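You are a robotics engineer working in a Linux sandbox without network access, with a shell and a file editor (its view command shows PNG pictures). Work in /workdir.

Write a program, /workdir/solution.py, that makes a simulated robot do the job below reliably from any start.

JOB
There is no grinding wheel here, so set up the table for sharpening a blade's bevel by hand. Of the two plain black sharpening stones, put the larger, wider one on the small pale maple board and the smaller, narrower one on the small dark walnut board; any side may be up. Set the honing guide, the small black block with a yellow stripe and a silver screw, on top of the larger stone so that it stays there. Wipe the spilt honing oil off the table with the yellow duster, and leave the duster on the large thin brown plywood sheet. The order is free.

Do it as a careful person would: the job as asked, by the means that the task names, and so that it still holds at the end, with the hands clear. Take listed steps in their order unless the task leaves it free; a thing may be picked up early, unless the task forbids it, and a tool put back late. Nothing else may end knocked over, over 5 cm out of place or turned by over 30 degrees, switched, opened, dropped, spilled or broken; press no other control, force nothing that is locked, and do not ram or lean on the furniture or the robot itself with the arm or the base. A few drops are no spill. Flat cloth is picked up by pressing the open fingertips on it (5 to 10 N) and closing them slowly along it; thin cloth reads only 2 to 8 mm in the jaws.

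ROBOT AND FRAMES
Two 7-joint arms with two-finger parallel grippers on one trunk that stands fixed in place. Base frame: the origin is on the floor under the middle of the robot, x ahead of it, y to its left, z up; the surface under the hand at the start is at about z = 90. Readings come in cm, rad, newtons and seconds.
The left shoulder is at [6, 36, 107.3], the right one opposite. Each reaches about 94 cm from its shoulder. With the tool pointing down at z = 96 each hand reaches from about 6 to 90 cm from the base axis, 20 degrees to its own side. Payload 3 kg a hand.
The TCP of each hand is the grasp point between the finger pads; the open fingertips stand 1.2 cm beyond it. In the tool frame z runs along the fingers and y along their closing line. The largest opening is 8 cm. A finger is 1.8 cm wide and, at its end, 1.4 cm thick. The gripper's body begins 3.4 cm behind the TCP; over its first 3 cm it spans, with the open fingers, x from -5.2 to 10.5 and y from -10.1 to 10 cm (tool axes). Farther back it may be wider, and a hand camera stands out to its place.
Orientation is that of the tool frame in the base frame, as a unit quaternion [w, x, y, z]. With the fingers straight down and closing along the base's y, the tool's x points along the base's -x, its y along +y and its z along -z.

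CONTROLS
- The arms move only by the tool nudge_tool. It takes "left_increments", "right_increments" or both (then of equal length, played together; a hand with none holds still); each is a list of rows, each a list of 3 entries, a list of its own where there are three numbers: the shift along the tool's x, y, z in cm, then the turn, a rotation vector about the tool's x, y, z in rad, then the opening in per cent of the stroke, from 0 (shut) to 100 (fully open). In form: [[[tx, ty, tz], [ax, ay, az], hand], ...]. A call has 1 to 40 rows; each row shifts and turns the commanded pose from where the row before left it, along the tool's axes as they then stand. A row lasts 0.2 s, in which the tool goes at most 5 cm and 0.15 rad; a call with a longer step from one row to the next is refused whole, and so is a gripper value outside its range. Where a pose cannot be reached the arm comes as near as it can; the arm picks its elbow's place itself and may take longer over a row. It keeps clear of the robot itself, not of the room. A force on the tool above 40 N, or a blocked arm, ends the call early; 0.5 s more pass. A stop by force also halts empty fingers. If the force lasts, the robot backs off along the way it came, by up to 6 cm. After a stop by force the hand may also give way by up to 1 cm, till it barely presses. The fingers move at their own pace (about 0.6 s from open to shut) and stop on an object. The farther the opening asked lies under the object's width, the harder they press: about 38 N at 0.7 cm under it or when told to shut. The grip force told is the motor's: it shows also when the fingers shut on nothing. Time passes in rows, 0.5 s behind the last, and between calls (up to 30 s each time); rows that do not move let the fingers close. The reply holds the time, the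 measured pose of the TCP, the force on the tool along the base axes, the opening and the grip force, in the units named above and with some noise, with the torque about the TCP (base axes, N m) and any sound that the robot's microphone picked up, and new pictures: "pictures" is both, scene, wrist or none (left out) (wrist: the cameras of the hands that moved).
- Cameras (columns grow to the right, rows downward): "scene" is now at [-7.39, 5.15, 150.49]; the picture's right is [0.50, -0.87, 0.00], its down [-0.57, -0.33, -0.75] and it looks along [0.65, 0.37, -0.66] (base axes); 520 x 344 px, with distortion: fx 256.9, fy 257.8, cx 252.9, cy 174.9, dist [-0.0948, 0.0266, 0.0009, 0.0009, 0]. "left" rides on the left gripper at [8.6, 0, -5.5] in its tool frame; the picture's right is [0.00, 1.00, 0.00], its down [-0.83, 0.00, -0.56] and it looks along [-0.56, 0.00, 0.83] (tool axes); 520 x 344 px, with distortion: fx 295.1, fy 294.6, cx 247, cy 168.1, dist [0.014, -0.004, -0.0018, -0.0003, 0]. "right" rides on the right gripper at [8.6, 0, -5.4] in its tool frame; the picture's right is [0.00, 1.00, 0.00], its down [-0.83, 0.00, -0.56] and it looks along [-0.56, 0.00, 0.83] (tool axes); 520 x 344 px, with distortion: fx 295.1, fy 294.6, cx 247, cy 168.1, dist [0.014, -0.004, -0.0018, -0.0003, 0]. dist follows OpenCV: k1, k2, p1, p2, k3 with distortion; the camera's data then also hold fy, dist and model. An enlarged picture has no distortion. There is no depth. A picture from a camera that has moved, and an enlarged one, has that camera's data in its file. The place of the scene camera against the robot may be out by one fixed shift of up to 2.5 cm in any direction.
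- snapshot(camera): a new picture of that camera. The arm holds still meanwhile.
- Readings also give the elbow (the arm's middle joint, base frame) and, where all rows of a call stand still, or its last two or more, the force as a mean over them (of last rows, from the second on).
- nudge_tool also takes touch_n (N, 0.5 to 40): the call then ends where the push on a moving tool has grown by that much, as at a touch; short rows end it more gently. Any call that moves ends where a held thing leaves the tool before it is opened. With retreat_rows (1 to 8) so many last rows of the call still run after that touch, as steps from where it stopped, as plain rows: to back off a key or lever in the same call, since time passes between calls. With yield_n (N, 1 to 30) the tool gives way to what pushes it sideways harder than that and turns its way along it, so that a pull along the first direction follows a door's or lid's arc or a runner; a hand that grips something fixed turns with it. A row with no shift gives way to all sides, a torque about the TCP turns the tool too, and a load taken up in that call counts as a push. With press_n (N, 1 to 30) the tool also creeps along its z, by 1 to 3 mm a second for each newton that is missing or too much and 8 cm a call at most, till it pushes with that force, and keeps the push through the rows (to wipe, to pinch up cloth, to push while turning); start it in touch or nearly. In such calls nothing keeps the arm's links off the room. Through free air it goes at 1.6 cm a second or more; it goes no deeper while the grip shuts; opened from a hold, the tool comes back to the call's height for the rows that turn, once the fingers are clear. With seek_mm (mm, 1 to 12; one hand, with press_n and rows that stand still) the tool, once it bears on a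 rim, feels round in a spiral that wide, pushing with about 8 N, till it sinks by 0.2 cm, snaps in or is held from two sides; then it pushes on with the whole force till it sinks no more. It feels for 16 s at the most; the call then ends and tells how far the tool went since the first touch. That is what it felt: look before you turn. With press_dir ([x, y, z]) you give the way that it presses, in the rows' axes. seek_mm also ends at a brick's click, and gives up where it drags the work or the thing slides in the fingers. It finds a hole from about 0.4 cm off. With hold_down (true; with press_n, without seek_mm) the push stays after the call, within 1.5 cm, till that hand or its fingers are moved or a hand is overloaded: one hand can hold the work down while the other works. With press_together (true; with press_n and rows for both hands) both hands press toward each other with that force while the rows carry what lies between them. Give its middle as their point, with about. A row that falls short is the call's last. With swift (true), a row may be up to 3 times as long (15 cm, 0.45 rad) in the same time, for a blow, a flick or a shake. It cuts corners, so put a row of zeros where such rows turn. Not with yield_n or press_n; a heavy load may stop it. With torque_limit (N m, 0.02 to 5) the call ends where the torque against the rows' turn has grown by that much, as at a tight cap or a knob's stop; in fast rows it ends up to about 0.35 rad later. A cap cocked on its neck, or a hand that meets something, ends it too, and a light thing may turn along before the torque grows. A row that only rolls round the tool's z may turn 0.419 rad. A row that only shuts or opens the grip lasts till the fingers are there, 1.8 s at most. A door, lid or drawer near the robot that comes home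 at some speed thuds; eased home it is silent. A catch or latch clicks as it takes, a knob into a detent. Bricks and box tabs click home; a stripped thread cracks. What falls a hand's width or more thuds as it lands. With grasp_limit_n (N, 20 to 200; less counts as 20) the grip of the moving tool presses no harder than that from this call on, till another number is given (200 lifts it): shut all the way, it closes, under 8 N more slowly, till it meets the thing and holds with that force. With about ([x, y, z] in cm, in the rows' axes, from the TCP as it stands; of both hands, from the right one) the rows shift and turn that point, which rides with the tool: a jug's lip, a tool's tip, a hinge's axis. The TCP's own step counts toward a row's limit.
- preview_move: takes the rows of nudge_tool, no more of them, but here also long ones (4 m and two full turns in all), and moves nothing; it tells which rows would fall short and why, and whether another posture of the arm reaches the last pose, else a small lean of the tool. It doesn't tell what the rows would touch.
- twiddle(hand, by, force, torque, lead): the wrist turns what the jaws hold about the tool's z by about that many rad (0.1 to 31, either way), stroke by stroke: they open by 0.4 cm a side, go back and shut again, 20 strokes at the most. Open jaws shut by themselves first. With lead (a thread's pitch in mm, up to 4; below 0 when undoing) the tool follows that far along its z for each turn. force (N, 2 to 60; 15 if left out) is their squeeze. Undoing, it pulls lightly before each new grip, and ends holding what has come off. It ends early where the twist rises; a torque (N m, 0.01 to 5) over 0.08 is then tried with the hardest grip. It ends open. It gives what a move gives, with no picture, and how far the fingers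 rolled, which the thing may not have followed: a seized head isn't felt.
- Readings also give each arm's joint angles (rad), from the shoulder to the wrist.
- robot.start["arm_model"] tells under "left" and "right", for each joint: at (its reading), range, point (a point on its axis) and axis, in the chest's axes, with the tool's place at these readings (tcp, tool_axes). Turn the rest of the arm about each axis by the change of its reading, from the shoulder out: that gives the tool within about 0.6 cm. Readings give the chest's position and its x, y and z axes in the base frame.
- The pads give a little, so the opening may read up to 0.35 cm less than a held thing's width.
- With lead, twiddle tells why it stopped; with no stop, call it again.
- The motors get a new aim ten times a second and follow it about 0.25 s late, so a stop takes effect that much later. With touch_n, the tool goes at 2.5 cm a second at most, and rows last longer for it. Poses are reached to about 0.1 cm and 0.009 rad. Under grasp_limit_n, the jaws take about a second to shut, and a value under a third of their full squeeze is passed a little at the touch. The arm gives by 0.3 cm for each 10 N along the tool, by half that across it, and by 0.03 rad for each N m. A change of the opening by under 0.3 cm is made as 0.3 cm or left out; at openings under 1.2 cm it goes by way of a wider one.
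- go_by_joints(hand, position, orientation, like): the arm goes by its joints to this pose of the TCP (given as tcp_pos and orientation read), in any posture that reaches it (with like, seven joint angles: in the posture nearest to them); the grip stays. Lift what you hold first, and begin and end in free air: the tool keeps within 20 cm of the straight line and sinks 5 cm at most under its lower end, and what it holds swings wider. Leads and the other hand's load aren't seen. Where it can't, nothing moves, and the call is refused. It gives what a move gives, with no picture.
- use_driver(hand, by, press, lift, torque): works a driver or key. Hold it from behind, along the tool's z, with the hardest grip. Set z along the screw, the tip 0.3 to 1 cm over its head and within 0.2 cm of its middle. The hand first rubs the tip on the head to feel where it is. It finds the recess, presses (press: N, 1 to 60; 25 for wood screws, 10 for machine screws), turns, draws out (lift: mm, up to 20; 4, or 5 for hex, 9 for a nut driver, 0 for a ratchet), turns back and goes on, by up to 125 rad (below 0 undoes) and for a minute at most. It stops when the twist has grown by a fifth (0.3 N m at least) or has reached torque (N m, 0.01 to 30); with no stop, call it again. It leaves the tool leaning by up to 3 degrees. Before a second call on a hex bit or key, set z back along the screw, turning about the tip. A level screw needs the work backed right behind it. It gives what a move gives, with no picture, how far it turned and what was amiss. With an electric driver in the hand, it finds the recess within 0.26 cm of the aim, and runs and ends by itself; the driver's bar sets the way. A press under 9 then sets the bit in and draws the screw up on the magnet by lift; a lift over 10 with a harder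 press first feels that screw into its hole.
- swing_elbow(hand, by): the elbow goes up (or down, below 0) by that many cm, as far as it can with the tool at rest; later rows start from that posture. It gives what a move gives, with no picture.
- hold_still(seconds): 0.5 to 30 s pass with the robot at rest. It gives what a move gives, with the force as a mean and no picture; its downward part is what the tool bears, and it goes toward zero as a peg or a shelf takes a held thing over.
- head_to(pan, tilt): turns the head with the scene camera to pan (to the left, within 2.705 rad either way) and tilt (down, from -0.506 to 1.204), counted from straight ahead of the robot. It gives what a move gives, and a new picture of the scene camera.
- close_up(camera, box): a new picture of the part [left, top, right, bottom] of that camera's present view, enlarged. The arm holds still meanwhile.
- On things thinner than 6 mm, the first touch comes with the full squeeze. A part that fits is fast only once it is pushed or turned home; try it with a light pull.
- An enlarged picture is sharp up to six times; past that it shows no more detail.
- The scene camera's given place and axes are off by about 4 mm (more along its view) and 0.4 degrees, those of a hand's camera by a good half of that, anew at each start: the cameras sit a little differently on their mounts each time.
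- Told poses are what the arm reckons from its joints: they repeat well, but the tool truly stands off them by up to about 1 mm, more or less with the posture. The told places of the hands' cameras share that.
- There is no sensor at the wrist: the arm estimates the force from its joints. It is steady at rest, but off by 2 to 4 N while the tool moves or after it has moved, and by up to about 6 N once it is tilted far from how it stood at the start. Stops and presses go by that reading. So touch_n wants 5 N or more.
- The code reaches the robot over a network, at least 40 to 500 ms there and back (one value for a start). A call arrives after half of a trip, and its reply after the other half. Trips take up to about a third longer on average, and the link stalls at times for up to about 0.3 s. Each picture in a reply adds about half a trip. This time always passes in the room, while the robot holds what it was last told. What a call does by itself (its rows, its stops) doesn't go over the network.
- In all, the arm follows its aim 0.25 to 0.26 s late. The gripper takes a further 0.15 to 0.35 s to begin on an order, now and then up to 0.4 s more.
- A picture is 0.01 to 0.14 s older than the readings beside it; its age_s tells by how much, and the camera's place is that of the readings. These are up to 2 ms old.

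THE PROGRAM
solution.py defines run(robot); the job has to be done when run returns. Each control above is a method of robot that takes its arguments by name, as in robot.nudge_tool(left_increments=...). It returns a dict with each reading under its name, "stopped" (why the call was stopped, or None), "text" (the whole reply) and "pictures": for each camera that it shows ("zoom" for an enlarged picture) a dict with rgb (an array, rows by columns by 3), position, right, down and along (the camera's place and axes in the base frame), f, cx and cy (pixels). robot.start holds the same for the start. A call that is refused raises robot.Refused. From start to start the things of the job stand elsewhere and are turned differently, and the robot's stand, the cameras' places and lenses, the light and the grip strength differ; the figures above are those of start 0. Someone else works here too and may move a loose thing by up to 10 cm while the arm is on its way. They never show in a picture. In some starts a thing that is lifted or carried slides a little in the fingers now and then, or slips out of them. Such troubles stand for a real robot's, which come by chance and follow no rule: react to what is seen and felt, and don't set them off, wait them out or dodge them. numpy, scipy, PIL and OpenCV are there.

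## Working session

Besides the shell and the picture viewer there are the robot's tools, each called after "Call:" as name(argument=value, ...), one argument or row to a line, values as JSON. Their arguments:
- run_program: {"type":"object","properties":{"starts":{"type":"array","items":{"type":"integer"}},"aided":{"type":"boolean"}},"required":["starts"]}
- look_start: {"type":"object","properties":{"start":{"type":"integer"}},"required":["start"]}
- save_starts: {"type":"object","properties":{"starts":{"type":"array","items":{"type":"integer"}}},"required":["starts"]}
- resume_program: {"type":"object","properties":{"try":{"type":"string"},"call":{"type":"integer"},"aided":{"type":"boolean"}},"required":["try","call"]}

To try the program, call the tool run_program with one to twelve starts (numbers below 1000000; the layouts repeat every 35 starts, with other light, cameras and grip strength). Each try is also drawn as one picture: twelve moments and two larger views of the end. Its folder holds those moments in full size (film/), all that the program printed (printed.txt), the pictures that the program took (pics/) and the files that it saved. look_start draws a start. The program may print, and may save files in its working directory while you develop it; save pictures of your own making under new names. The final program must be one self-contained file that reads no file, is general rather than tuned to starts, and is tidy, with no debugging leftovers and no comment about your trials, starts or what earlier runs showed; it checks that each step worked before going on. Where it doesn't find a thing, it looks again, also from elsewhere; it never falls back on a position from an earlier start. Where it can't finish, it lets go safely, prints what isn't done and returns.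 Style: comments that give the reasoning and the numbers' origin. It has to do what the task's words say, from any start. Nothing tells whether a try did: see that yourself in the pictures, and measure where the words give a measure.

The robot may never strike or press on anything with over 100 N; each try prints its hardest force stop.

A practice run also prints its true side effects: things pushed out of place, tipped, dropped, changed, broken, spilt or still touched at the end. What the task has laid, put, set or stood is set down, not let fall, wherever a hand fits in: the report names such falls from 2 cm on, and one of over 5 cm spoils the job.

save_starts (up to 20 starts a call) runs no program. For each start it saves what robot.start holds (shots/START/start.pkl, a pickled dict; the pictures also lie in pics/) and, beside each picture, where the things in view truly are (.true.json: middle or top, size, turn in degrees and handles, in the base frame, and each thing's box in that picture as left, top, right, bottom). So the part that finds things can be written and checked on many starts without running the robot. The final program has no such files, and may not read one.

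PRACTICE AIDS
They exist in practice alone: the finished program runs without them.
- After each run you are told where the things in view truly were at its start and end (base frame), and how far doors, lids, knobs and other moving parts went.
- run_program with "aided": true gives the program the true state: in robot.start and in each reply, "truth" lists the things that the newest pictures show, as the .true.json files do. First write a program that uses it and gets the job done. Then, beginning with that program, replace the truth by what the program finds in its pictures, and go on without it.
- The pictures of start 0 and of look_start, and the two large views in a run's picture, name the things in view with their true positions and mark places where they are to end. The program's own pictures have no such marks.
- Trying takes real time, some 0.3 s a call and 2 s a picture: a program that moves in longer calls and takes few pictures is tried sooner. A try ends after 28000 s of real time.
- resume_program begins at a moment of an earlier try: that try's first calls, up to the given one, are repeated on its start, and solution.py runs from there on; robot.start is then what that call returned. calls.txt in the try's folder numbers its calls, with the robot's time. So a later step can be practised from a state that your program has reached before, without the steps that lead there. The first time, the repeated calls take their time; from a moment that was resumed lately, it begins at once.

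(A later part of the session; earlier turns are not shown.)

```bash
cd /workdir/dev; cat p1_geom.py p2_arm.py p3_stub.py
```

```text
"""Set the bench up for honing: stones onto their boards, the guide onto the larger
stone, the oil wiped up and the duster left on the plywood.

The program works in a loop: see how things stand, do the next thing that is not yet
done, and look at the result. Whatever slips, falls or is moved by someone else thus
simply becomes the next thing to do. Lengths are in cm, angles in rad, forces in N.
"""
from dataclasses import dataclass, replace
from functools import cache
from itertools import product

import cv2
import numpy as np
from scipy import ndimage
from scipy.spatial import KDTree
from scipy.spatial.transform import Rotation

TABLE = 90.0                      # height of the bench top
UP = np.array([0.0, 0.0, 1.0])
HANDS = ("left", "right")

# Measures of the things. The guide's is its black body; the screw stands out of that.
LARGE, SMALL, GUIDE = "larger stone", "smaller stone", "honing guide"
BLOCK_SIZE = {LARGE: (4.6, 2.6, 10.8), SMALL: (3.4, 2.6, 10.5), GUIDE: (7.0, 2.6, 3.3)}
SCREW = 1.2
MAPLE, WALNUT, PLYWOOD = "maple board", "walnut board", "plywood sheet"
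BOARD_SIZE = {MAPLE: (15.0, 10.0, 1.8), WALNUT: (14.0, 9.0, 1.2), PLYWOOD: (28.0, 23.0, 0.6)}
BELONGS_ON = {LARGE: MAPLE, SMALL: WALNUT, GUIDE: LARGE}
DUSTER = "duster"
CLOTH_RADIUS = 15.5               # middle to corner of the 22 cm square duster


class Trouble(Exception):
    """A step did not go as planned; the scene has to be looked at afresh."""


# ------------------------------------------------------------------ geometry

def wrap(angle, period=2 * np.pi):
    return (angle + period / 2) % period - period / 2


def heading(yaw):
    """Level unit vector(s) at that yaw."""
    return np.stack([np.cos(yaw), np.sin(yaw), np.zeros_like(yaw)], -1)


def turned(angle, axis=UP):
    """Rotation matrices for an angle, or an array of angles, about one axis."""
    angle = np.asarray(angle, float)[..., None, None]
    cross = np.cross(np.eye(3), axis)
    return np.eye(3) + np.sin(angle) * cross + (1 - np.cos(angle)) * (cross @ cross)


def tool_axes(pose):
    """Axes (as columns) of a tool pose, or of an array of them.

    A pose is [x, y, z, yaw, tilt]. The closing line always stays level. At tilt 0 the
    fingers point down and the camera looks toward `yaw`; a positive tilt swings the
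    fingers toward `yaw`, a negative one away, which brings the camera to the upper side.
    """
    pose = np.asarray(pose, float)
    return turned(pose[..., 3]) @ turned(-pose[..., 4], [0, 1, 0]) @ np.diag([-1.0, 1.0, -1.0])


def shifted(pose, by):
    pose = np.array(pose, float)
    pose[..., :3] += by
    return pose


def backed_off(pose, distance):
    """The pose drawn back along the fingers."""
    return shifted(pose, -distance * tool_axes(pose)[..., 2])


def between(poses, step, turn):
    """The way through the poses, less the first, cut into steps of at most these sizes."""
    way = []
    for a, b in zip(poses, poses[1:]):
        parts = max(np.linalg.norm(b[:3] - a[:3]) / step, np.linalg.norm(b[3:] - a[3:]) / turn)
        way += list(np.linspace(a, b, max(1, int(np.ceil(parts))) + 1)[1:])
    return np.array(way)


CORNERS = np.array(list(product((-0.5, 0.5), repeat=3)))


@dataclass(frozen=True, eq=False)
class Box:
    """A block or board at rest: size is (along yaw, across, up), foot its underside's height."""
    name: str
    size: tuple
    xy: np.ndarray
    yaw: float
    foot: float

    @property
    def top(self):
        return self.foot + self.size[2]

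    @property
    def centre(self):
        return np.append(self.xy, self.foot + self.size[2] / 2)

    @property
    def axes(self):
        return turned(self.yaw)

    @property
    def bulk(self):
        """The box with room for the guide's screw, on whichever side that may be."""
        if self.name != GUIDE:
            return self
        size = np.array(self.size)
        axis = self.size.index(BLOCK_SIZE[GUIDE][2])
        size[axis] += SCREW if axis == 2 else 2 * SCREW
        return replace(self, size=tuple(size))

    def corners(self):
        return self.centre + (CORNERS * self.size) @ self.axes.T

    def inset(self, xy):
        """How far the points lie inside the outline, seen from above (negative: outside)."""
        local = (np.asarray(xy)[..., :2] - self.xy) @ self.axes[:2, :2]
        over = np.abs(local) - np.array(self.size[:2]) / 2
        return -(np.linalg.norm(np.maximum(over, 0), axis=-1) + np.minimum(over.max(-1), 0))

    def surface(self, pitch):
        """Points on the top and the sides."""
        ticks = [np.linspace(-0.5, 0.5, int(np.ceil(s / pitch)) + 1) for s in self.size]
        grid = np.array(list(product(*ticks)))
        shell = grid[(np.abs(grid[:, :2]).max(1) == 0.5) | (grid[:, 2] == 0.5)]
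        return self.centre + (shell * self.size) @ self.axes.T


def support_height(xy, boxes):
    """Height of whatever is uppermost at these places."""
    height = np.full(np.shape(xy)[:-1], TABLE)
    for box in boxes:
        height = np.where(box.inset(xy) > 0, np.maximum(height, box.top), height)
    return height


class Patch:
    """A flat thing of no fixed shape (cloth, oil), as the centres of the cells that it covers."""

    def __init__(self, points, cell):
        self.points, self.cell = np.reshape(points, (-1, 2)), cell
        self.area = len(self.points) * cell ** 2
        self.xy = self.points.mean(0) if self.area else None

    def covers(self, xy):
        return KDTree(self.points).query(np.asarray(xy)[..., :2])[0] < self.cell

    def distance(self, box):
        return float(-box.inset(self.points).max())


# ------------------------------------------------------------------ reach and clearance

class Arm:
    """The kinematics of one arm, for choosing postures before anything moves."""

    # The arm is at full stretch with joint 4 at 0.47; 0.85 leaves 1.3 cm of reach in hand.
    STRAIGHTEST = 0.85
    # Shelving may stand close beside a shoulder, where the hand cameras never look, so an
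    # elbow that is drawn back may swing out only about as far as the shoulder's housing.
    ELBOW_OUT = 8.0

    def __init__(self, start, hand):
        model = start["arm_model"][hand]
        chest, axes = np.array(start["chest position"]), np.array(start["chest axes"])
        self.hand, self.side = hand, 1 if hand == "left" else -1
        self.at, self.limits = np.array(model["at"]), np.array(model["range"])
        self.points = chest + np.array(model["point"]) @ axes
        self.axes = np.array(model["axis"]) @ axes
        self.axes /= np.linalg.norm(self.axes, axis=1, keepdims=True)
        self.tcp = chest + np.array(model["tcp"]) @ axes
        self.tool = (np.array(model["tool_axes"]) @ axes).T
        self.shoulder = self.points[0]

    def bearing(self, place):
        offset = np.asarray(place)[..., :2] - self.shoulder[:2]
        return np.arctan2(offset[..., 1], offset[..., 0])

    def distance(self, place):
        return np.linalg.norm(np.asarray(place)[..., :2] - self.shoulder[:2], axis=-1)

    def wound(self, poses):
        """The poses with the yaw counted the way round that the last joint can turn."""
        poses = np.array(poses, float)
        middle = self.bearing(poses) + self.side * self.limits[6].mean()
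        poses[..., 3] = middle + wrap(poses[..., 3] - middle)
        return poses

    def raised(self, pose, height):
        """The pose brought up to that height; far out it comes inward too, to stay in reach."""
        rise = max(0.0, height - pose[2])
        inward = 0.45 * rise * np.clip((self.distance(pose) - 55) / 20, 0, 1)
        return shifted(pose, rise * UP - inward * heading(self.bearing(pose)))

    def forward(self, joints):
        """TCP, tool axes, and a point and the axis of each joint, for rows of joint angles."""
        turn = np.tile(np.eye(3), (len(joints), 1, 1))
        shift = np.zeros((len(joints), 3))
        points, axes = [], []
        for i, (point, axis) in enumerate(zip(self.points, self.axes)):
            points.append(turn @ point + shift)
            axes.append(turn @ axis)
            turn = turn @ turned(joints[:, i] - self.at[i], axis)
            shift = points[-1] - turn @ point
        return turn @ self.tcp + shift, turn @ self.tool, np.stack(points, 1), np.stack(axes, 1)

    def solve(self, poses):
        """Elbow-up joint angles for the poses, and how strained each is (inf: out of reach)."""
        poses = np.atleast_2d(poses)
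        want, bearing = tool_axes(poses), self.bearing(poses)
        joints = np.tile([0.0, 0.3, 0.0, 1.7, 0.0, 1.2, 0.0], (len(poses), 1))
        joints[:, 0], joints[:, 6] = -self.side * bearing, self.side * (poses[:, 3] - bearing)
        low, high = self.limits[:, 0] + 0.12, self.limits[:, 1] - 0.12
        low[3] = self.STRAIGHTEST
        free, lever = [0, 1, 3, 4, 5, 6], 30.0    # joint 3 stays 0; 30 cm weigh as much as 1 rad
        for _ in range(25):
            tcp, tool, points, axes = self.forward(joints)
            miss = np.hstack([(poses[:, :3] - tcp) / lever,
                              0.5 * np.cross(tool, want, axis=1).sum(2)])
            jacobian = np.concatenate([np.cross(axes, tcp[:, None] - points) / lever, axes], 2)[:, free]
            normal = jacobian @ jacobian.transpose(0, 2, 1) + 2e-3 * np.eye(6)
            step = np.linalg.solve(normal, jacobian @ miss[..., None])[..., 0]
            joints[:, free] += np.clip(step, -0.5, 0.5)
            joints = np.clip(joints, low, high)
        elbow = points[:, 3] - self.shoulder
        out = np.where(elbow[:, 0] < 5, self.side * elbow[:, 1], 0)
        room = np.minimum(joints - self.limits[:, 0], self.limits[:, 1] - joints).min(1)
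        strain = (4 * np.maximum(0, 1.2 - joints[:, 3]) + 6 * np.maximum(0, 0.45 - room)
                  + 0.2 * np.maximum(0, out - 3) + 0.3 * np.abs(joints[:, 4]))
        good = (np.linalg.norm(miss, axis=1) < 0.004) & (out < self.ELBOW_OUT)
        return joints, np.where(good, strain, np.inf)


def gripper_parts(opening):
    """The gripper as boxes in the tool frame (low and high corner), from its data sheet."""
    half = opening / 2
    parts = [((-5.2, -10.1, -14.0), (5.2, 10.1, -3.4)),      # body
             ((0.0, -4.0, -12.0), (11.0, 4.0, -3.4))]        # camera and its bracket
    for side in (-1, 1):
        tip, shank = sorted((side * half, side * (half + 1.5))), sorted((side * half, side * (half + 2.8)))
        parts += [((-0.9, tip[0], -1.0), (0.9, tip[1], 1.2)),
                  ((-1.1, shank[0], -3.4), (1.1, shank[1], -0.8))]
    return np.array(parts)


def box_gap(points, middle, size):
    """Distance of the points from an axis-parallel box (negative: inside)."""
    over = np.abs(points - middle) - np.asarray(size) / 2
    return np.linalg.norm(np.maximum(over, 0), axis=-1) + np.minimum(over.max(-1), 0)


def rod_gap(points, a, b):
    """Distance of the points from each of the stretches a[i] to b[i]."""
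    run, rel = (b - a)[:, None], points[None] - a[:, None]
    share = np.clip((rel * run).sum(-1) / (run * run).sum(-1), 0, 1)
    return np.linalg.norm(rel - share[..., None] * run, axis=-1)


class Obstacles:
    """Things that the arm has to keep clear of, as points on their surfaces."""

    def __init__(self, boxes):
        clouds = [box.bulk.surface(0.9 if box.name in BLOCK_SIZE else 1.8) for box in boxes]
        self.points = np.vstack(clouds + [[[0.0, 0.0, 0.0]]])

    def clearance(self, arm, poses, opening, load=None):
        """The least gap of fingers, hand, wrist, forearm and a held block, for each pose."""
        poses = np.atleast_2d(poses)
        axes = tool_axes(poses)
        local = (self.points[None] - poses[:, None, :3]) @ axes
        gaps = [box_gap(local, (low + high) / 2, high - low) for low, high in gripper_parts(opening)]
        if load is not None:
            gaps.append(box_gap((local - load.centre) @ load.axes, 0, load.block.bulk.size))
        _, _, joint, axis = arm.forward(arm.solve(poses)[0])
        wrist, flange = joint[:, 5], poses[:, :3] - 14 * axes[..., 2]
        for a, b, radius in ((joint[:, 3], wrist, 7.0),
                             (wrist - 7 * axis[:, 5], wrist + 7 * axis[:, 5], 6.0),
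                             (flange, flange - 10 * axes[..., 2], 5.5)):
            gaps.append(rod_gap(self.points, a, b) - radius)
        return np.min([gap.min(1) for gap in gaps], axis=0)


@cache
def lowest_point(tilt):
    """How far the tilted gripper reaches below the TCP."""
    corners = np.vstack([(low + high) / 2 + CORNERS * (high - low) for low, high in gripper_parts(0.0)])
    return -(corners @ tool_axes([0, 0, 0, 0, tilt]).T)[:, 2].min()

class View:
    def __init__(self, picture, hand=None): self.picture=picture
```

```bash
cd /workdir/dev; cat p4_plan.py p5_motion.py
```

```text
# ------------------------------------------------------------------ planning

FINGER_ROOM = 2.6     # the jaws open by this much more than a block is wide
APPROACH = 8.0        # straight run along the fingers into and out of a grip
HOVER = 2.0           # a carried block passes this far over what is under it
TRAVEL = 119.0        # free travel: a stone with the guide on it ends at 107, and the tool may sag by 5
TILTS = np.radians([0, -12, 12, -22, 22, -31, 31, -39, 39])


@dataclass(frozen=True, eq=False)
class Grip:
    """A block in the fingers: its centre and axes in the tool frame."""
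    block: Box
    width: float
    centre: np.ndarray
    axes: np.ndarray

    @classmethod
    def at(cls, pose, block, width):
        axes = tool_axes(pose)
        return cls(block, width, (block.centre - pose[:3]) @ axes, axes.T @ block.axes)

    @property
    def opening(self):
        return min(8.0, self.width + FINGER_ROOM)

    def level(self):
        """The tilt at which the block is level, and then its yaw less the tool's."""
        up = self.axes[:, 2]
        tilt = np.arctan2(-up[0], -up[2])
        along = tool_axes([0, 0, 0, 0, tilt]) @ self.axes[:, 0]
        return tilt, np.arctan2(along[1], along[0])

    def poses(self, centres, yaws):
        """Tool poses, at those yaws, that hold the block level with its centre at those places."""
        poses = np.column_stack([centres, yaws, np.full(len(yaws), self.level()[0])])
        return shifted(poses, -tool_axes(poses) @ self.centre)

    def seen_at(self, pose):
        """The block as it would stand if let go at that pose."""
        centre = pose[:3] + tool_axes(pose) @ self.centre
        return replace(self.block, xy=centre[:2], yaw=pose[3] + self.level()[1],
                       foot=centre[2] - self.block.size[2] / 2)


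@dataclass(frozen=True, eq=False)
class Spot:
    """Where a block may be set down; with a yaw, only lengthwise along that."""
    xy: np.ndarray
    height: float
    cost: float = 0.0
    yaw: float = None


def gap_cost(gap):
    """Under 0.5 cm is within what the cameras can be wrong by; from 2 cm on all is well."""
    return np.where(gap < 0.5, np.inf, 1.2 * np.maximum(0, 2.0 - gap))


def way_out(arm, pose):
    """Poses from a grip back along the fingers and up to the travelling height."""
    near = backed_off(pose, APPROACH)
    return np.vstack([pose, between([pose, near, arm.raised(near, TRAVEL)], 2.5, 1)])


def tilt_cost(tilt):
    """Upright grips are the deepest; with the camera on the lower side it also sees less."""
    return np.abs(tilt) * np.where(tilt > 0, 2.8, 1.6)


def grasps(arm, block, obstacles):
    """All (cost, pose, grip) with which this arm can take the block from above."""
    options = []
    for quarter, tilt in product(range(4), TILTS):
        run, width = block.size[quarter % 2], block.size[1 - quarter % 2]
        if block.bulk.size[1 - quarter % 2] > 5.8:
            continue
        # As deep as leaves 0.8 cm between the block and the gripper's body (3.4 behind the
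        # TCP) and 0.4 cm under the gripper, since a deep grip outlasts a little sliding.
        # A tilted hand gains depth by gripping a little to its own side of the middle.
        yaw, aside = block.yaw + quarter * np.pi / 2, min(0.8, 0.5 * run * abs(np.sin(tilt)))
        edges = [(run / 2, block.top), (run / 2 - 0.7, block.bulk.top)]
        least = max(z - (2.6 - (out - aside) * abs(np.sin(tilt))) / np.cos(tilt) for out, z in edges)
        height = max(least, block.top - 2.4, block.foot + lowest_point(tilt) + 0.4)
        if block.top - height < 0.75:
            continue
        pose = arm.wound(shifted([*block.xy, height, yaw, tilt], -np.sign(tilt) * aside * heading(yaw)))
        grip, way = Grip.at(pose, block, width), way_out(arm, pose)
        cost = arm.solve(np.vstack([way, shifted(pose, 3 * UP)]))[1].max() + tilt_cost(tilt)
        if np.isfinite(cost):
            cost += gap_cost(obstacles.clearance(arm, way, grip.opening).min())
        if np.isfinite(cost):
            options.append((float(cost), pose, grip))
    return sorted(options, key=lambda option: option[0])


def best_placing(arm, grip, spots, obstacles, from_yaw):
    """(cost, tool pose) for setting the gripped block down on one of the spots, or None."""
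    twist = grip.level()[1]
    rows = [(*spot.xy, spot.height + grip.block.size[2] / 2, yaw, spot.cost) for spot in spots
            for yaw in (from_yaw + np.arange(18) * np.pi / 9 if spot.yaw is None
                        else spot.yaw - twist + np.arange(2) * np.pi)]
    if not rows:
        return None
    rows = np.array(rows)
    poses = arm.wound(grip.poses(rows[:, :3], rows[:, 3]))
    cost = rows[:, 4] + arm.solve(shifted(poses, (HOVER + 1) * UP))[1] + 0.25 * np.abs(poses[:, 3] - from_yaw)
    best = (np.inf, None)
    for i in np.argsort(cost)[:60]:
        if cost[i] >= best[0]:
            break
        leaving = way_out(arm, poses[i])
        if np.isfinite(arm.solve(leaving)[1]).all():
            gap = min(obstacles.clearance(arm, leaving, grip.opening).min(),
                      obstacles.clearance(arm, shifted(poses[i], HOVER * UP), grip.width, grip)[0] + 0.3)
            total = cost[i] + float(gap_cost(gap))
            if total < best[0]:
                best = (total, poses[i])
    return best if best[1] is not None else None


def best_move(arms, block, spots, boxes):
    """(cost, arm, grasp pose, grip, placing pose) for bringing the block to a spot, or None."""
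    obstacles = Obstacles([box for box in boxes if box.name != block.name])
    options = sorted(((*option, arm) for arm in arms for option in grasps(arm, block, obstacles)),
                     key=lambda option: option[0])
    best = None
    for cost, pose, grip, arm in options:
        if best and cost >= best[0]:
            break
        placing = best_placing(arm, grip, spots, obstacles, pose[3])
        if placing and (not best or cost + placing[0] < best[0]):
            best = (cost + placing[0], arm, pose, grip, placing[1])
    return best


def carrying_way(arm, grip, start, end, boxes, on_bench):
    """Poses from start to end that keep the block as low as it can pass, so that a slip is a
    short fall: straight or round a corner if there is room, else over the top of everything."""
    obstacles = Obstacles(boxes)
    hang = start[2] - grip.seen_at(start).foot
    boards = max([box.top for box in boxes if box.name in BOARD_SIZE], default=TABLE)
    tallest = max(box.bulk.top for box in boxes)
    run = end[:3] - start[:3]
    aside = np.cross(UP, run) / max(np.linalg.norm(run[:2]), 1e-6)
    for height in sorted({boards, TABLE + 4.5, (TABLE + tallest) / 2, tallest, tallest + 3}):
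        level = max(height + HOVER + hang, start[2], end[2])
        first, last = (shifted(pose, (level - pose[2]) * UP) for pose in (start, end))
        if level - end[2] > 4:
            last = arm.raised(end, level) if np.isinf(arm.solve(last)[1][0]) else last
        if level - start[2] > 4:
            first = arm.raised(start, level) if np.isinf(arm.solve(first)[1][0]) else first
        for detour, share in [(0, 0.5)] + list(product((5, -5, 10, -10), (0.5, 0.25, 0.75))):
            corner = shifted(first + share * (last - first), detour * aside)
            if detour and not on_bench(corner[:2]):
                continue
            way = [start, first, corner, last, end]
            steps = np.vstack([start, between(way, 1.5, 0.15)])
            if np.isinf(arm.solve(steps)[1]).any():
                continue
            gaps = obstacles.clearance(arm, steps, grip.width, grip)
            # Near either end a neighbour may stand closer than would do on the way.
            need = np.minimum(1.7, np.minimum(*(gaps[k] - 0.15 + 0.25 * np.linalg.norm(
                steps[:, :2] - steps[k, :2], axis=1) for k in (0, -1))))
            if (gaps >= need).all():
                return way[1:]
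    return None


def best_cloth_pose(arm, places, obstacles, opening, from_yaw=None, strokes=((0, 0, 0),), fits=None):
    """(cost, pose) for working with the fingertips down on one of the places, or None.

    Each place is (x, y, height of the surface, cost). The pose has to do for all the strokes
    (offsets from it) as well; `fits` may rule poses out.
    """
    rows = np.array([(x, y, z + lowest_point(tilt), yaw, tilt, cost + 1.5 * tilt_cost(tilt))
                     for tilt in TILTS[TILTS < 0.25] for yaw in np.arange(18) * np.pi / 9
                     for x, y, z, cost in places])
    if fits is not None:
        rows = rows[fits(rows[:, :5])]
    if not len(rows):
        return None
    poses = arm.wound(rows[:, :5])
    cost = rows[:, 5] + (0 if from_yaw is None else 0.25 * np.abs(poses[:, 3] - from_yaw))
    cost = cost + arm.solve(poses)[1]
    best = (np.inf, None)
    for i in np.argsort(cost)[:80]:
        if cost[i] >= best[0]:
            break
        way = np.vstack([between([poses[i], arm.raised(poses[i], TRAVEL + 6)], 3, 1)]
                        + [shifted(poses[i], stroke) for stroke in strokes])
        if np.isfinite(arm.solve(way)[1]).all():
            total = cost[i] + float(gap_cost(obstacles.clearance(arm, way, opening).min()))
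            if total < best[0]:
                best = (total, poses[i])
    return best if best[1] is not None else None


# ------------------------------------------------------------------ moving

class Hand:
    """One hand of the robot: its moves, its jaws, its camera and its last readings."""

    def __init__(self, robot, name):
        self.robot, self.name, self.arm = robot, name, Arm(robot.start, name)
        self.reading = robot.start
        self.opening = 8.0            # what the jaws were last told
        self.load = None              # a Grip, DUSTER or None
        self.yaw = 0.0
        self.start_bearing = self.arm.bearing(self.pose)

    def call(self, control, **arguments):
        reply = getattr(self.robot, control)(**arguments)
        if self.name + "_tcp_pos" in reply:
            self.reading = reply
            self.yaw = self.pose[3]
        return reply

    @property
    def axes(self):
        w, x, y, z = self.reading[self.name + "_orientation"]
        return Rotation.from_quat([x, y, z, w]).as_matrix()

    @property
    def pose(self):
        axes = self.axes
        yaw = self.yaw + wrap(np.arctan2(-axes[0, 1], axes[1, 1]) - self.yaw)
        tilt = np.arctan2(axes[:, 2] @ heading(yaw), -axes[2, 2])
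        return np.array([*self.reading[self.name + "_tcp_pos"], yaw, tilt])

    @property
    def width(self):
        return self.reading[self.name + "_gripper_width"]

    def nudge(self, rows, **options):
        """Plays rows of (shift, turn, opening in cm); tells whether they ended at a touch."""
        rows = [[np.round(shift, 4).tolist(), np.round(turn, 5).tolist(), float(np.clip(cm * 12.5, 0, 100))]
                for shift, turn, cm in rows]
        why = self.call("nudge_tool", **{self.name + "_increments": rows}, **options)["stopped"]
        touched = bool(why) and "touch_n" in options and "as was asked" in why
        if why and not touched:
            raise Trouble(f"the {self.name} hand {why}")
        return touched

    def move(self, *poses, step=4.0, turn=0.14, **options):
        """Goes straight from pose to pose; tells whether it ended early at a touch."""
        way = between([self.pose, *map(np.asarray, poses)], step, turn)
        for calls_left in range(int(np.ceil(len(way) / 36)), 0, -1):
            part, way = np.split(way, [int(np.ceil(len(way) / calls_left))])
            place, axes, rows = self.pose[:3], self.axes, []
            for pose, next_axes in zip(part, tool_axes(part)):
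                rows.append(((pose[:3] - place) @ axes, Rotation.from_matrix(axes.T @ next_axes).as_rotvec(),
                             self.opening))
                place, axes = pose[:3], next_axes
            if self.nudge(self.within_limits(rows), **options):
                return True
            self.yaw = part[-1, 3]
            if "press_n" not in options and np.linalg.norm(self.pose[:3] - place) > 1.5:
                raise Trouble(f"the {self.name} hand fell short of where it was to go")
        return False

    @staticmethod
    def within_limits(rows):
        """Splits any row that is over 5 cm or 0.15 rad, as a first row that also levels may be."""
        out = []
        for shift, turn, opening in rows:
            parts = int(max(np.linalg.norm(shift) / 4.9, np.linalg.norm(turn) / 0.148)) + 1
            out += [(shift / parts, turn / parts, opening)] * parts
        return out

    def jaws(self, opening, rows=1, **options):
        """Opens or shuts, evenly over so many rows, and waits for the fingers."""
        steps = np.linspace(min(self.opening, 8.0) if self.load is None else self.width, opening, rows + 1)[1:]
        self.opening = opening
        self.nudge([(np.zeros(3), np.zeros(3), cm) for cm in [*steps, opening, opening]], **options)

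    def rise(self):
        """Up to the travelling height, first along the fingers if they are down among things."""
        pose = self.pose
        if pose[2] < TRAVEL - 1:
            near = backed_off(pose, min(APPROACH, max(0.0, TRAVEL - 8 - pose[2])))
            self.move(near, self.arm.raised(near, TRAVEL), step=3.0)

    def travel(self, pose):
        """The empty hand goes, high up, to the pose, arriving in the posture that was planned for."""
        self.rise()
        x, y, z, w = Rotation.from_matrix(tool_axes(pose)).as_quat().tolist()
        try:
            reply = self.call("go_by_joints", hand=self.name, position=pose[:3].tolist(), orientation=[w, x, y, z],
                              like=self.arm.solve(pose)[0][0].tolist())
        except self.robot.Refused:
            self.move(pose)
            return
        if reply["stopped"]:
            raise Trouble(f"the {self.name} hand {reply['stopped']}")
        self.yaw = pose[3]

    def look(self):
        return View(self.call("snapshot", camera=self.name)["pictures"][self.name], self)

    def perch(self, bearing=None, yaw=None, tilt=0.0, distance=50.0):
        """A pose high over the bench; 50 cm out, the elbow stands right over the shoulder."""
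        bearing = self.start_bearing if bearing is None else bearing
        xy = (self.arm.shoulder + distance * heading(bearing))[:2]
        return self.arm.wound([*xy, 131.0, bearing if yaw is None else yaw, tilt])

    def make_room(self, places):
        """Swings out just far enough for the other arm to work at these places."""
        side = self.arm.side
        needed = max(side * self.start_bearing, (side * self.arm.bearing(np.array(places))).max() + 0.85)
        if side * self.arm.bearing(self.pose) < needed - 0.05 or self.pose[2] < 128 \
                or self.arm.distance(self.pose) > 55:
            self.travel(self.perch(side * needed))
```

```bash
cd /workdir/dev; cat p6_job.py
```

```text
# ------------------------------------------------------------------ the job

class Job:
    def __init__(self, robot):
        self.robot = robot
        self.hands = {name: Hand(robot, name) for name in HANDS}
        self.arms = [hand.arm for hand in self.hands.values()]
        self.things = {}              # blocks and boards by name
        self.cloth = None
        self.oil = None               # what is left of the oil
        self.spill = None             # the oil as first seen
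        self.bench = None             # outline of a part of the bench top that is surely there
        self.surveyed = False         # has nothing been handled since the last survey?

    def others(self, name):
        return [box for box in self.things.values() if box.name != name]

    def take_turn(self, arm, places):
        """The hand of that arm, once the other one is out of its way."""
        self.surveyed = False
        for hand in self.hands.values():
            if hand.arm is not arm:
                hand.make_room([place[:2] for place in places])
        return self.hands[arm.hand]

    def on_bench(self, xy):
        return cv2.pointPolygonTest(self.bench, tuple(map(float, xy)), True) > -1.0

    # ---- what is done and what comes next

    def in_place(self, name):
        block, under = self.things[name], self.things[BELONGS_ON[name]]
        if abs(block.foot - under.top) > 0.5:
            return False
        if name == GUIDE:
            return under.inset(block.xy) > 0.5
        return under.inset(block.corners()).min() > 0

    def duster_in_place(self):
        return np.mean(self.things[PLYWOOD].inset(self.cloth.points) > -0.5) > 0.93

    def undone(self):
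        if self.cloth is None:
            return ["anything: the things of the job were not all found"]
        return ([f"the {name} is not on the {BELONGS_ON[name]}" for name in BLOCK_SIZE if not self.in_place(name)]
                + ["oil is left on the bench"] * bool(self.oil.area)
                + ["the duster is not on the plywood"] * (not self.duster_in_place()))

    def next_step(self):
        """The duster comes first: it may lie over a board, and no stack is there yet to be
        brushed by it. Only blocks that stand in its way are dealt with before."""
        if self.oil.area or not self.duster_in_place():
            for name in (LARGE, SMALL, GUIDE):
                if self.hinders_duster(self.things[name]):
                    return self.clear_away(name)
            plan = self.plan_duster(list(self.things.values()))
            if plan:
                return self.use_duster(*plan)
            for name in (LARGE, SMALL, GUIDE):
                if self.plan_duster(self.others(name)):
                    return self.clear_away(name)
            for name in (LARGE, SMALL):
                if not self.in_place(name):
                    return self.clear_away(name)
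            raise Trouble("there is no way to handle the duster")
        for name in (SMALL, LARGE, GUIDE):
            if not self.in_place(name):
                return self.bring_home(name)

    # ---- places for blocks

    def home_spots(self, name):
        under = self.things[BELONGS_ON[name]]
        if name == GUIDE:
            # Lengthwise on the stone there is most leeway along the guide, where it can slide.
            return [Spot(under.xy, under.top, 4 * abs(skew), under.yaw + skew) for skew in (0, -0.3, 0.3, -0.6, 0.6)]
        block, spots = self.things[name], []
        for offset, yaw in product(product((0, -2, 2, -3.5, 3.5), (0, -1.2, 1.2)), np.arange(12) * np.pi / 12):
            put = replace(block, xy=under.xy + under.axes[:2, :2] @ offset, yaw=under.yaw + yaw)
            if under.inset(put.corners()).min() > 1.0:
                spots.append(Spot(put.xy, under.top, 0.5 * np.linalg.norm(offset), put.yaw))
        return self.with_room_for_guide(spots) if name == LARGE else spots

    def with_room_for_guide(self, spots):
        """The spots for the larger stone, each charged with what it would take to put the guide on it."""
        guide, height = self.things[GUIDE], self.things[LARGE].size[2]
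        obstacles = Obstacles([box for box in self.others(GUIDE) if box.name != LARGE])
        tops = np.array([(*spot.xy, spot.height + height + 2.3 + HOVER + 1, spot.yaw) for spot in spots])
        extra = np.full(len(spots), 6.0)
        for arm in self.arms:
            direct = {}
            for cost, pose, _ in grasps(arm, guide, obstacles):
                direct.setdefault(pose[4], cost)
            for tilt, flip in product(TILTS[:5], (0, np.pi)):
                poses = arm.wound(np.column_stack([tops[:, :3], tops[:, 3] + flip, np.full(len(tops), tilt)]))
                extra = np.minimum(extra, direct.get(tilt, 3 + tilt_cost(tilt)) + arm.solve(poses)[1])
        return [replace(spot, cost=spot.cost + more) for spot, more in zip(spots, extra - extra.min())]

    def parking_spots(self, name):
        """Bare places on the bench, well away from all other things and from the duster's work."""
        block, spots = self.things[name], []
        low, high = self.bench.reshape(-1, 2).min(0), self.bench.reshape(-1, 2).max(0)
        for xy in product(np.arange(low[0], high[0], 2.0), np.arange(low[1], high[1], 2.0)):
            put = replace(block, xy=np.array(xy), foot=TABLE)
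            if not self.on_bench(xy) or self.hinders_duster(put, 1.5):
                continue
            gaps = [-box.inset(put.xy) - np.hypot(*block.size[:2]) / 2 for box in self.others(name)]
            if min(gaps) > 1.0:
                spots.append(Spot(put.xy, TABLE, 0.03 * np.linalg.norm(put.xy - block.xy) + 0.3 * max(0, 5 - min(gaps))))
        return spots

    def relay_spots(self, name):
        """Parking places at which the arm nearer to the block's goal can take it over."""
        block, goal = self.things[name], self.things[BELONGS_ON[name]]
        arm = min(self.arms, key=lambda arm: arm.distance(goal.xy))
        spots = [replace(spot, yaw=arm.bearing(spot.xy) + skew) for spot in self.parking_spots(name)
                 for skew in (0, -0.4, 0.4) if np.linalg.norm(spot.xy - block.xy) > 4]
        if not spots:
            return []
        taking = np.full(len(spots), np.inf)
        for tilt in TILTS[:5]:
            poses = arm.wound([(*spot.xy, TABLE + block.size[2] - 1, spot.yaw, tilt) for spot in spots])
            high = [arm.raised(backed_off(pose, APPROACH), TRAVEL) for pose in poses]
            taking = np.minimum(taking, arm.solve(poses)[1] + arm.solve(high)[1] + tilt_cost(tilt))
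        return [replace(spot, cost=spot.cost + cost) for spot, cost in zip(spots, taking) if np.isfinite(cost)]

    def hinders_duster(self, block, spare=0.0):
        """Could the cloth sweep the block over? Held by its middle it spreads some 10 cm, and the
        strokes go 1.5 cm beyond the oil."""
        if not self.oil.area and self.duster_in_place():
            return False
        return (self.cloth.distance(block) < 3.0 + spare
                or self.things[PLYWOOD].inset(block.xy) > -1.0 - spare
                or bool(self.oil.area) and self.oil.distance(block) < 11.0 + spare)

    def clear_away(self, name):
        """Out of the duster's way: straight to its board if that is out of the way too."""
        def home(name):
            block, under = self.things[name], self.things[BELONGS_ON[name]]
            if name == GUIDE or self.cloth.distance(under) < 1.0:
                return []
            spots = self.home_spots(name)
            put = [replace(block, xy=spot.xy, yaw=spot.yaw, foot=spot.height) for spot in spots]
            return [spot for spot, box in zip(spots, put) if not self.hinders_duster(box, 1.0)]

        plan = None if self.in_place(name) else best_move(self.arms, self.things[name], home(name), self.others(name))
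        staying = [box for box in self.others(name) if box.name in BOARD_SIZE or not self.hinders_duster(box)]
        if plan and self.plan_duster(staying + [plan[3].seen_at(plan[4])]):
            return self.move_block(name, home)
        return self.move_block(name, self.parking_spots)

    def bring_home(self, name):
        under = self.things[BELONGS_ON[name]]
        for other in self.others(name):
            stray = other.name in BLOCK_SIZE and other is not under and not self.in_place(other.name)
            if stray and under.inset(other.xy) > 0:
                return self.move_block(other.name, self.home_spots if other.name != GUIDE else self.parking_spots,
                                       self.parking_spots)
        return self.move_block(name, self.home_spots, self.relay_spots)

    # ---- moving a block

    def move_block(self, name, *choices):
        """Brings the block to a spot from the first of the choices that is within reach."""
        block, guide = self.things[name], self.things[GUIDE]
        if name != GUIDE and guide.foot > block.top - 0.5 and block.inset(guide.xy) > -1:
            return self.move_block(GUIDE, self.parking_spots)
        for spots in choices:
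            plan = best_move(self.arms, block, spots(name), self.others(name))
            if plan:
                break
        else:
            raise Trouble(f"there is no way to move the {name}")
        _, arm, grasp, grip, placing = plan
        hand = self.take_turn(arm, [grasp, placing])
        if self.pick_up(hand, grasp, grip):
            self.set_down(hand, spots, placing)

    def pick_up(self, hand, grasp, grip):
        """False if the block is no longer where the plan had it, so that a new one is needed."""
        name = grip.block.name

        def follow():
            """Looks, and shifts the grasp with the block; false if that is too far for the plan."""
            block = self.look_at(hand, name)
            turn = wrap(block.yaw - grip.block.yaw, np.pi)
            pose = shifted(grasp, block.centre - grasp[:3] + turned(turn) @ (grasp[:3] - grip.block.centre))
            pose[3] += turn
            clear = Obstacles(self.others(name)).clearance(hand.arm, way_out(hand.arm, pose), grip.opening).min()
            near = np.linalg.norm(block.centre - grip.block.centre) < 2 and abs(turn) < 0.25
            return pose if near and block.size == grip.block.size and clear > 0.4 else None

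        hand.travel(hand.arm.raised(backed_off(grasp, APPROACH), TRAVEL))
        if (pose := follow()) is None:
            return False
        hand.opening = grip.opening
        hand.move(backed_off(pose, APPROACH), step=3.0)
        if (pose := follow()) is None:
            return False
        if hand.move(backed_off(pose, APPROACH - 1.5), pose, step=0.5, touch_n=8):
            raise Trouble(f"the fingers met something on their way to the {name}")
        if (last := follow()) is None or np.linalg.norm(last[:3] - pose[:3]) > 0.9:
            hand.rise()
            return False
        hand.jaws(grip.width - 0.9, rows=5)
        if abs(hand.width - grip.width + 0.1) > 0.4:
            hand.jaws(grip.opening, rows=4)
            raise Trouble(f"the jaws found something other than the {name}")
        hand.opening = 0.0
        hand.load = self.grip_as_shut(hand, grip)
        hand.move(shifted(pose, HOVER * UP), step=0.7)
        self.check_load(hand)
        return True

    def grip_as_shut(self, hand, grip):
        """The jaws have centred the block and squared it to themselves."""
        found = Grip.at(hand.pose, self.things[grip.block.name], grip.width)
        return replace(grip, centre=found.centre * (1, 0, 1))

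    def check_load(self, hand):
        if abs(hand.width - hand.load.width + 0.1) > 0.5:
            raise Trouble(f"the {hand.load.block.name} has slipped out of the fingers")

    def set_down(self, hand, spots, placing):
        name = hand.load.block.name
        for _ in range(5):
            self.carry(hand, shifted(placing, HOVER * UP))
            self.look_while_holding(hand)
            choice = best_placing(hand.arm, hand.load, spots(name), Obstacles(self.others(name)), placing[3])
            if choice is None:
                raise Trouble(f"the place for the {name} is out of reach now")
            off, placing = choice[1] - placing, choice[1]
            if np.linalg.norm(off[:3]) < 1.0 and np.linalg.norm(off[3:]) < 0.15:
                break
        else:
            raise Trouble(f"the place for the {name} does not stay put")
        hand.move(shifted(placing, 0.9 * UP), step=0.6)
        self.let_go(hand, placing)
        self.look_at(hand, name)
        hand.rise()

    def carry(self, hand, pose):
        way = carrying_way(hand.arm, hand.load, hand.pose, pose, self.others(hand.load.block.name), self.on_bench)
        if way is None:
            raise Trouble(f"there is no way to carry the {hand.load.block.name}")
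        hand.move(*way, step=2.5, turn=0.12)
        self.check_load(hand)

    def let_go(self, hand, placing):
        """Lowers the block till it stands, opens slowly so that it can settle, and draws back."""
        grip, deepest = hand.load, shifted(placing, -1.2 * UP)
        for _ in range(6):
            before = hand.pose[2]
            if not hand.move(deepest, step=0.15, touch_n=6):
                raise Trouble(f"there is nothing under the {grip.block.name}")
            # The force reading wanders by some newtons, so an early touch counts only if it repeats.
            if hand.pose[2] < placing[2] + 0.25 or before - hand.pose[2] < 0.3:
                break
        self.check_load(hand)
        pose = hand.pose
        hand.jaws(grip.width + 0.6, rows=3)
        hand.load = None
        self.things[grip.block.name] = replace(grip.seen_at(pose), foot=grip.seen_at(placing).foot)
        hand.jaws(grip.opening, rows=2)
        hand.move(backed_off(pose, 4), backed_off(pose, APPROACH), step=1.0)

    # ---- the duster

    def strokes(self, yaw=0.0):
        """Corners of a back-and-forth path over the oil, 1.5 cm beyond it, as offsets from its middle."""
        local = (self.oil.points - self.oil.xy) @ turned(yaw)[:2, :2]
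        low, high = local.min(0) - 1.5, local.max(0) + 1.5
        lanes = np.linspace(low[0], high[0], int(np.ceil((high[0] - low[0]) / 1.8)) + 1)
        ends = [(x, y, 0) for i, x in enumerate(lanes) for y in (low[1], high[1])[::1 - 2 * (i % 2)]]
        return np.array(ends) @ turned(yaw).T

    def plan_pinch(self, arm, boxes):
        """The pinch nearest the cloth's middle with both fingertips on cloth at one height."""
        boards = [box for box in boxes if box.name in BOARD_SIZE]
        offsets = [np.zeros(2)] + [r * heading(arm.bearing(self.cloth.xy) + np.pi + a)[:2]
                                   for r in (2, 4, 6, 8) for a in (0, -0.6, 0.6)]
        places = [(*(self.cloth.xy + d), support_height(self.cloth.xy + d, boards) + 0.3, 0.45 * np.linalg.norm(d))
                  for d in offsets]

        def fits(poses):
            feet = np.array(list(product((-1.5, 1.5), (-6.0, 0.0, 6.0), (0.0,))))
            feet = poses[:, None, :3] + feet @ turned(poses[:, 3]).transpose(0, 2, 1)
            return self.cloth.covers(feet).all(1) & (np.ptp(support_height(feet[..., :2], boards), axis=1) == 0)

        raised = [box for box in boxes if box.name in BLOCK_SIZE or box.inset(self.cloth.xy) < 0]
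        return best_cloth_pose(arm, places, Obstacles(raised), 8.0, fits=fits)

    def plan_laying(self, arm, boxes, from_yaw):
        """On the plywood; if that is out of this arm's reach, on the wiped place for the other one."""
        sheet = self.things[PLYWOOD]
        inward = -heading(arm.bearing(sheet.xy))[:2]
        places = [(*(sheet.xy + r * inward), sheet.top + 1.5, 0.8 * r) for r in (0, 1.5, 3)]
        if np.linalg.norm(self.cloth.xy - self.spill.xy) > 8:
            places.append((*self.spill.xy, TABLE + 1.5, 8.0))
        return best_cloth_pose(arm, places, Obstacles([box for box in boxes if box.name != PLYWOOD]), 5.0, from_yaw)

    def plan_duster(self, boxes):
        """(arm, pinch pose, wiping pose or None, laying pose) by the better arm, or None."""
        best = (np.inf, None)
        for arm in self.arms:
            if not (pinch := self.plan_pinch(arm, boxes)):
                continue
            wipe = (0.0, None)
            if self.oil.area:
                reach = np.linalg.norm(self.oil.points - self.oil.xy, axis=1).max() + 2.5
                wipe = best_cloth_pose(arm, [(*self.oil.xy, TABLE + 0.8, 0)], Obstacles(boxes), 1.0, pinch[1][3],
                                       reach * heading(np.arange(8) * np.pi / 4))
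            lay = wipe and self.plan_laying(arm, boxes, (pinch[1] if wipe[1] is None else wipe[1])[3])
            if lay and pinch[0] + wipe[0] + lay[0] < best[0]:
                best = (pinch[0] + wipe[0] + lay[0], (arm, pinch[1], wipe[1], lay[1]))
        return best[1]

    def use_duster(self, arm, pinch, wipe, lay):
        hand = self.take_turn(arm, [pose for pose in (pinch, wipe, lay) if pose is not None])
        cloth = self.cloth
        hand.opening = 8.0
        hand.travel(arm.raised(pinch, TRAVEL))
        hand.jaws(8.0)
        for height in (None, pinch[2] + 14):
            if height:
                hand.move(arm.raised(pinch, height))
            if not self.duster_still_there(hand):
                return
        self.pinch_up(hand, pinch)
        # Half the cloth's diagonal hangs down, and as much more as the pinch is off its middle.
        hang = CLOTH_RADIUS + np.linalg.norm(pinch[:2] - cloth.xy)
        height = max(box.bulk.top for box in self.things.values()) + hang + 2
        self.lift_cloth(hand, height)
        if wipe is not None:
            self.lower_cloth(hand, wipe, height)
            self.wipe(hand, wipe)
            self.lift_cloth(hand, height)
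        self.lower_cloth(hand, lay, height)
        hand.jaws(5.0, rows=3)
        hand.load = None
        hand.move(shifted(hand.pose, 2 * UP), arm.raised(lay, TRAVEL + 4), step=2.5)
        self.survey()

    def down(self, hand):
        """Straight down, in the tool's axes."""
        return (-hand.axes[2]).round(4).tolist()

    def pinch_up(self, hand, pinch):
        hand.move(shifted(pinch, 3 * UP), step=3.0)
        hand.move(shifted(pinch, -0.6 * UP), step=0.3, touch_n=6)
        press = {"press_n": 7, "press_dir": self.down(hand)}
        hand.nudge([(np.zeros(3), np.zeros(3), cm) for cm in [8.0] * 4 + [*np.linspace(7.6, 0, 20)] + [0.0] * 3], **press)
        hand.opening, hand.load = 0.0, DUSTER

    def check_cloth(self, hand):
        if hand.width < 0.12:
            raise Trouble("the duster is not in the fingers")

    def lift_cloth(self, hand, height):
        pose = hand.pose
        hand.move(shifted(pose, 2 * UP), hand.arm.raised(pose, height), step=2.0)
        self.check_cloth(hand)

    def lower_cloth(self, hand, pose, height):
        """Over the place, high enough for the cloth to hang clear of all, then down onto it."""
        hand.move(hand.arm.raised(pose, height), step=3.0)
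        self.check_cloth(hand)
        hand.move(shifted(pose, 3 * UP), step=2.5)
        hand.move(pose, step=0.4, touch_n=6)
        self.check_cloth(hand)

    def wipe(self, hand, pose):
        press = {"press_n": 6, "press_dir": self.down(hand)}
        hand.nudge([(np.zeros(3), np.zeros(3), 0.0)] * 3, **press)
        for part in np.array_split(self.strokes(pose[3]), 2):
            level = shifted(pose, (hand.pose[2] - pose[2]) * UP)
            hand.move(*(shifted(level, stroke) for stroke in part), step=1.5, **press)
            self.check_cloth(hand)
        self.oil = Patch([], self.oil.cell)

    # ---- the whole

    def recover(self):
        """After any trouble: whatever is still held is set down, and both hands come up."""
        for hand in self.hands.values():
            hand.call("hold_still", seconds=0.5)
            grip = hand.load
            if isinstance(grip, Grip) and abs(hand.width - grip.width) < 1.0:
                self.put_aside(hand)
            elif grip == DUSTER and hand.width > 0.12:
                pose = hand.pose
                hand.move(shifted(pose, (TABLE + 5 - pose[2]) * UP), step=1.0, touch_n=8)
            if hand.load is not None:
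                hand.jaws(min(8.0, hand.width + FINGER_ROOM), rows=3)
                hand.load = None
            hand.rise()

    def put_aside(self, hand):
        name = hand.load.block.name
        self.things[name] = hand.load.seen_at(hand.pose)
        choice = best_placing(hand.arm, hand.load, self.parking_spots(name), Obstacles(self.others(name)), hand.pose[3])
        placing = choice[1] if choice else shifted(hand.pose, (TABLE - self.things[name].foot) * UP)
        hand.move(shifted(hand.pose, HOVER * UP), step=1.0)
        if choice:
            self.carry(hand, shifted(placing, HOVER * UP))
        self.let_go(hand, placing)

    def work(self):
        troubles, unsure = 0, True
        for _ in range(40):
            try:
                if unsure:
                    self.recover()
                    self.survey()
                    unsure = False
                if self.undone():
                    self.next_step()
                elif self.surveyed:
                    return
                else:
                    self.survey()
            except (Trouble, self.robot.Refused) as trouble:
                print(f"Trouble: {trouble}.")
                troubles, unsure = troubles + 1, True
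                if troubles > 9:
                    break
        self.recover()


def run(robot):
    job = Job(robot)
    job.work()
    for item in job.undone():
        print(f"Not done: {item}.")
```

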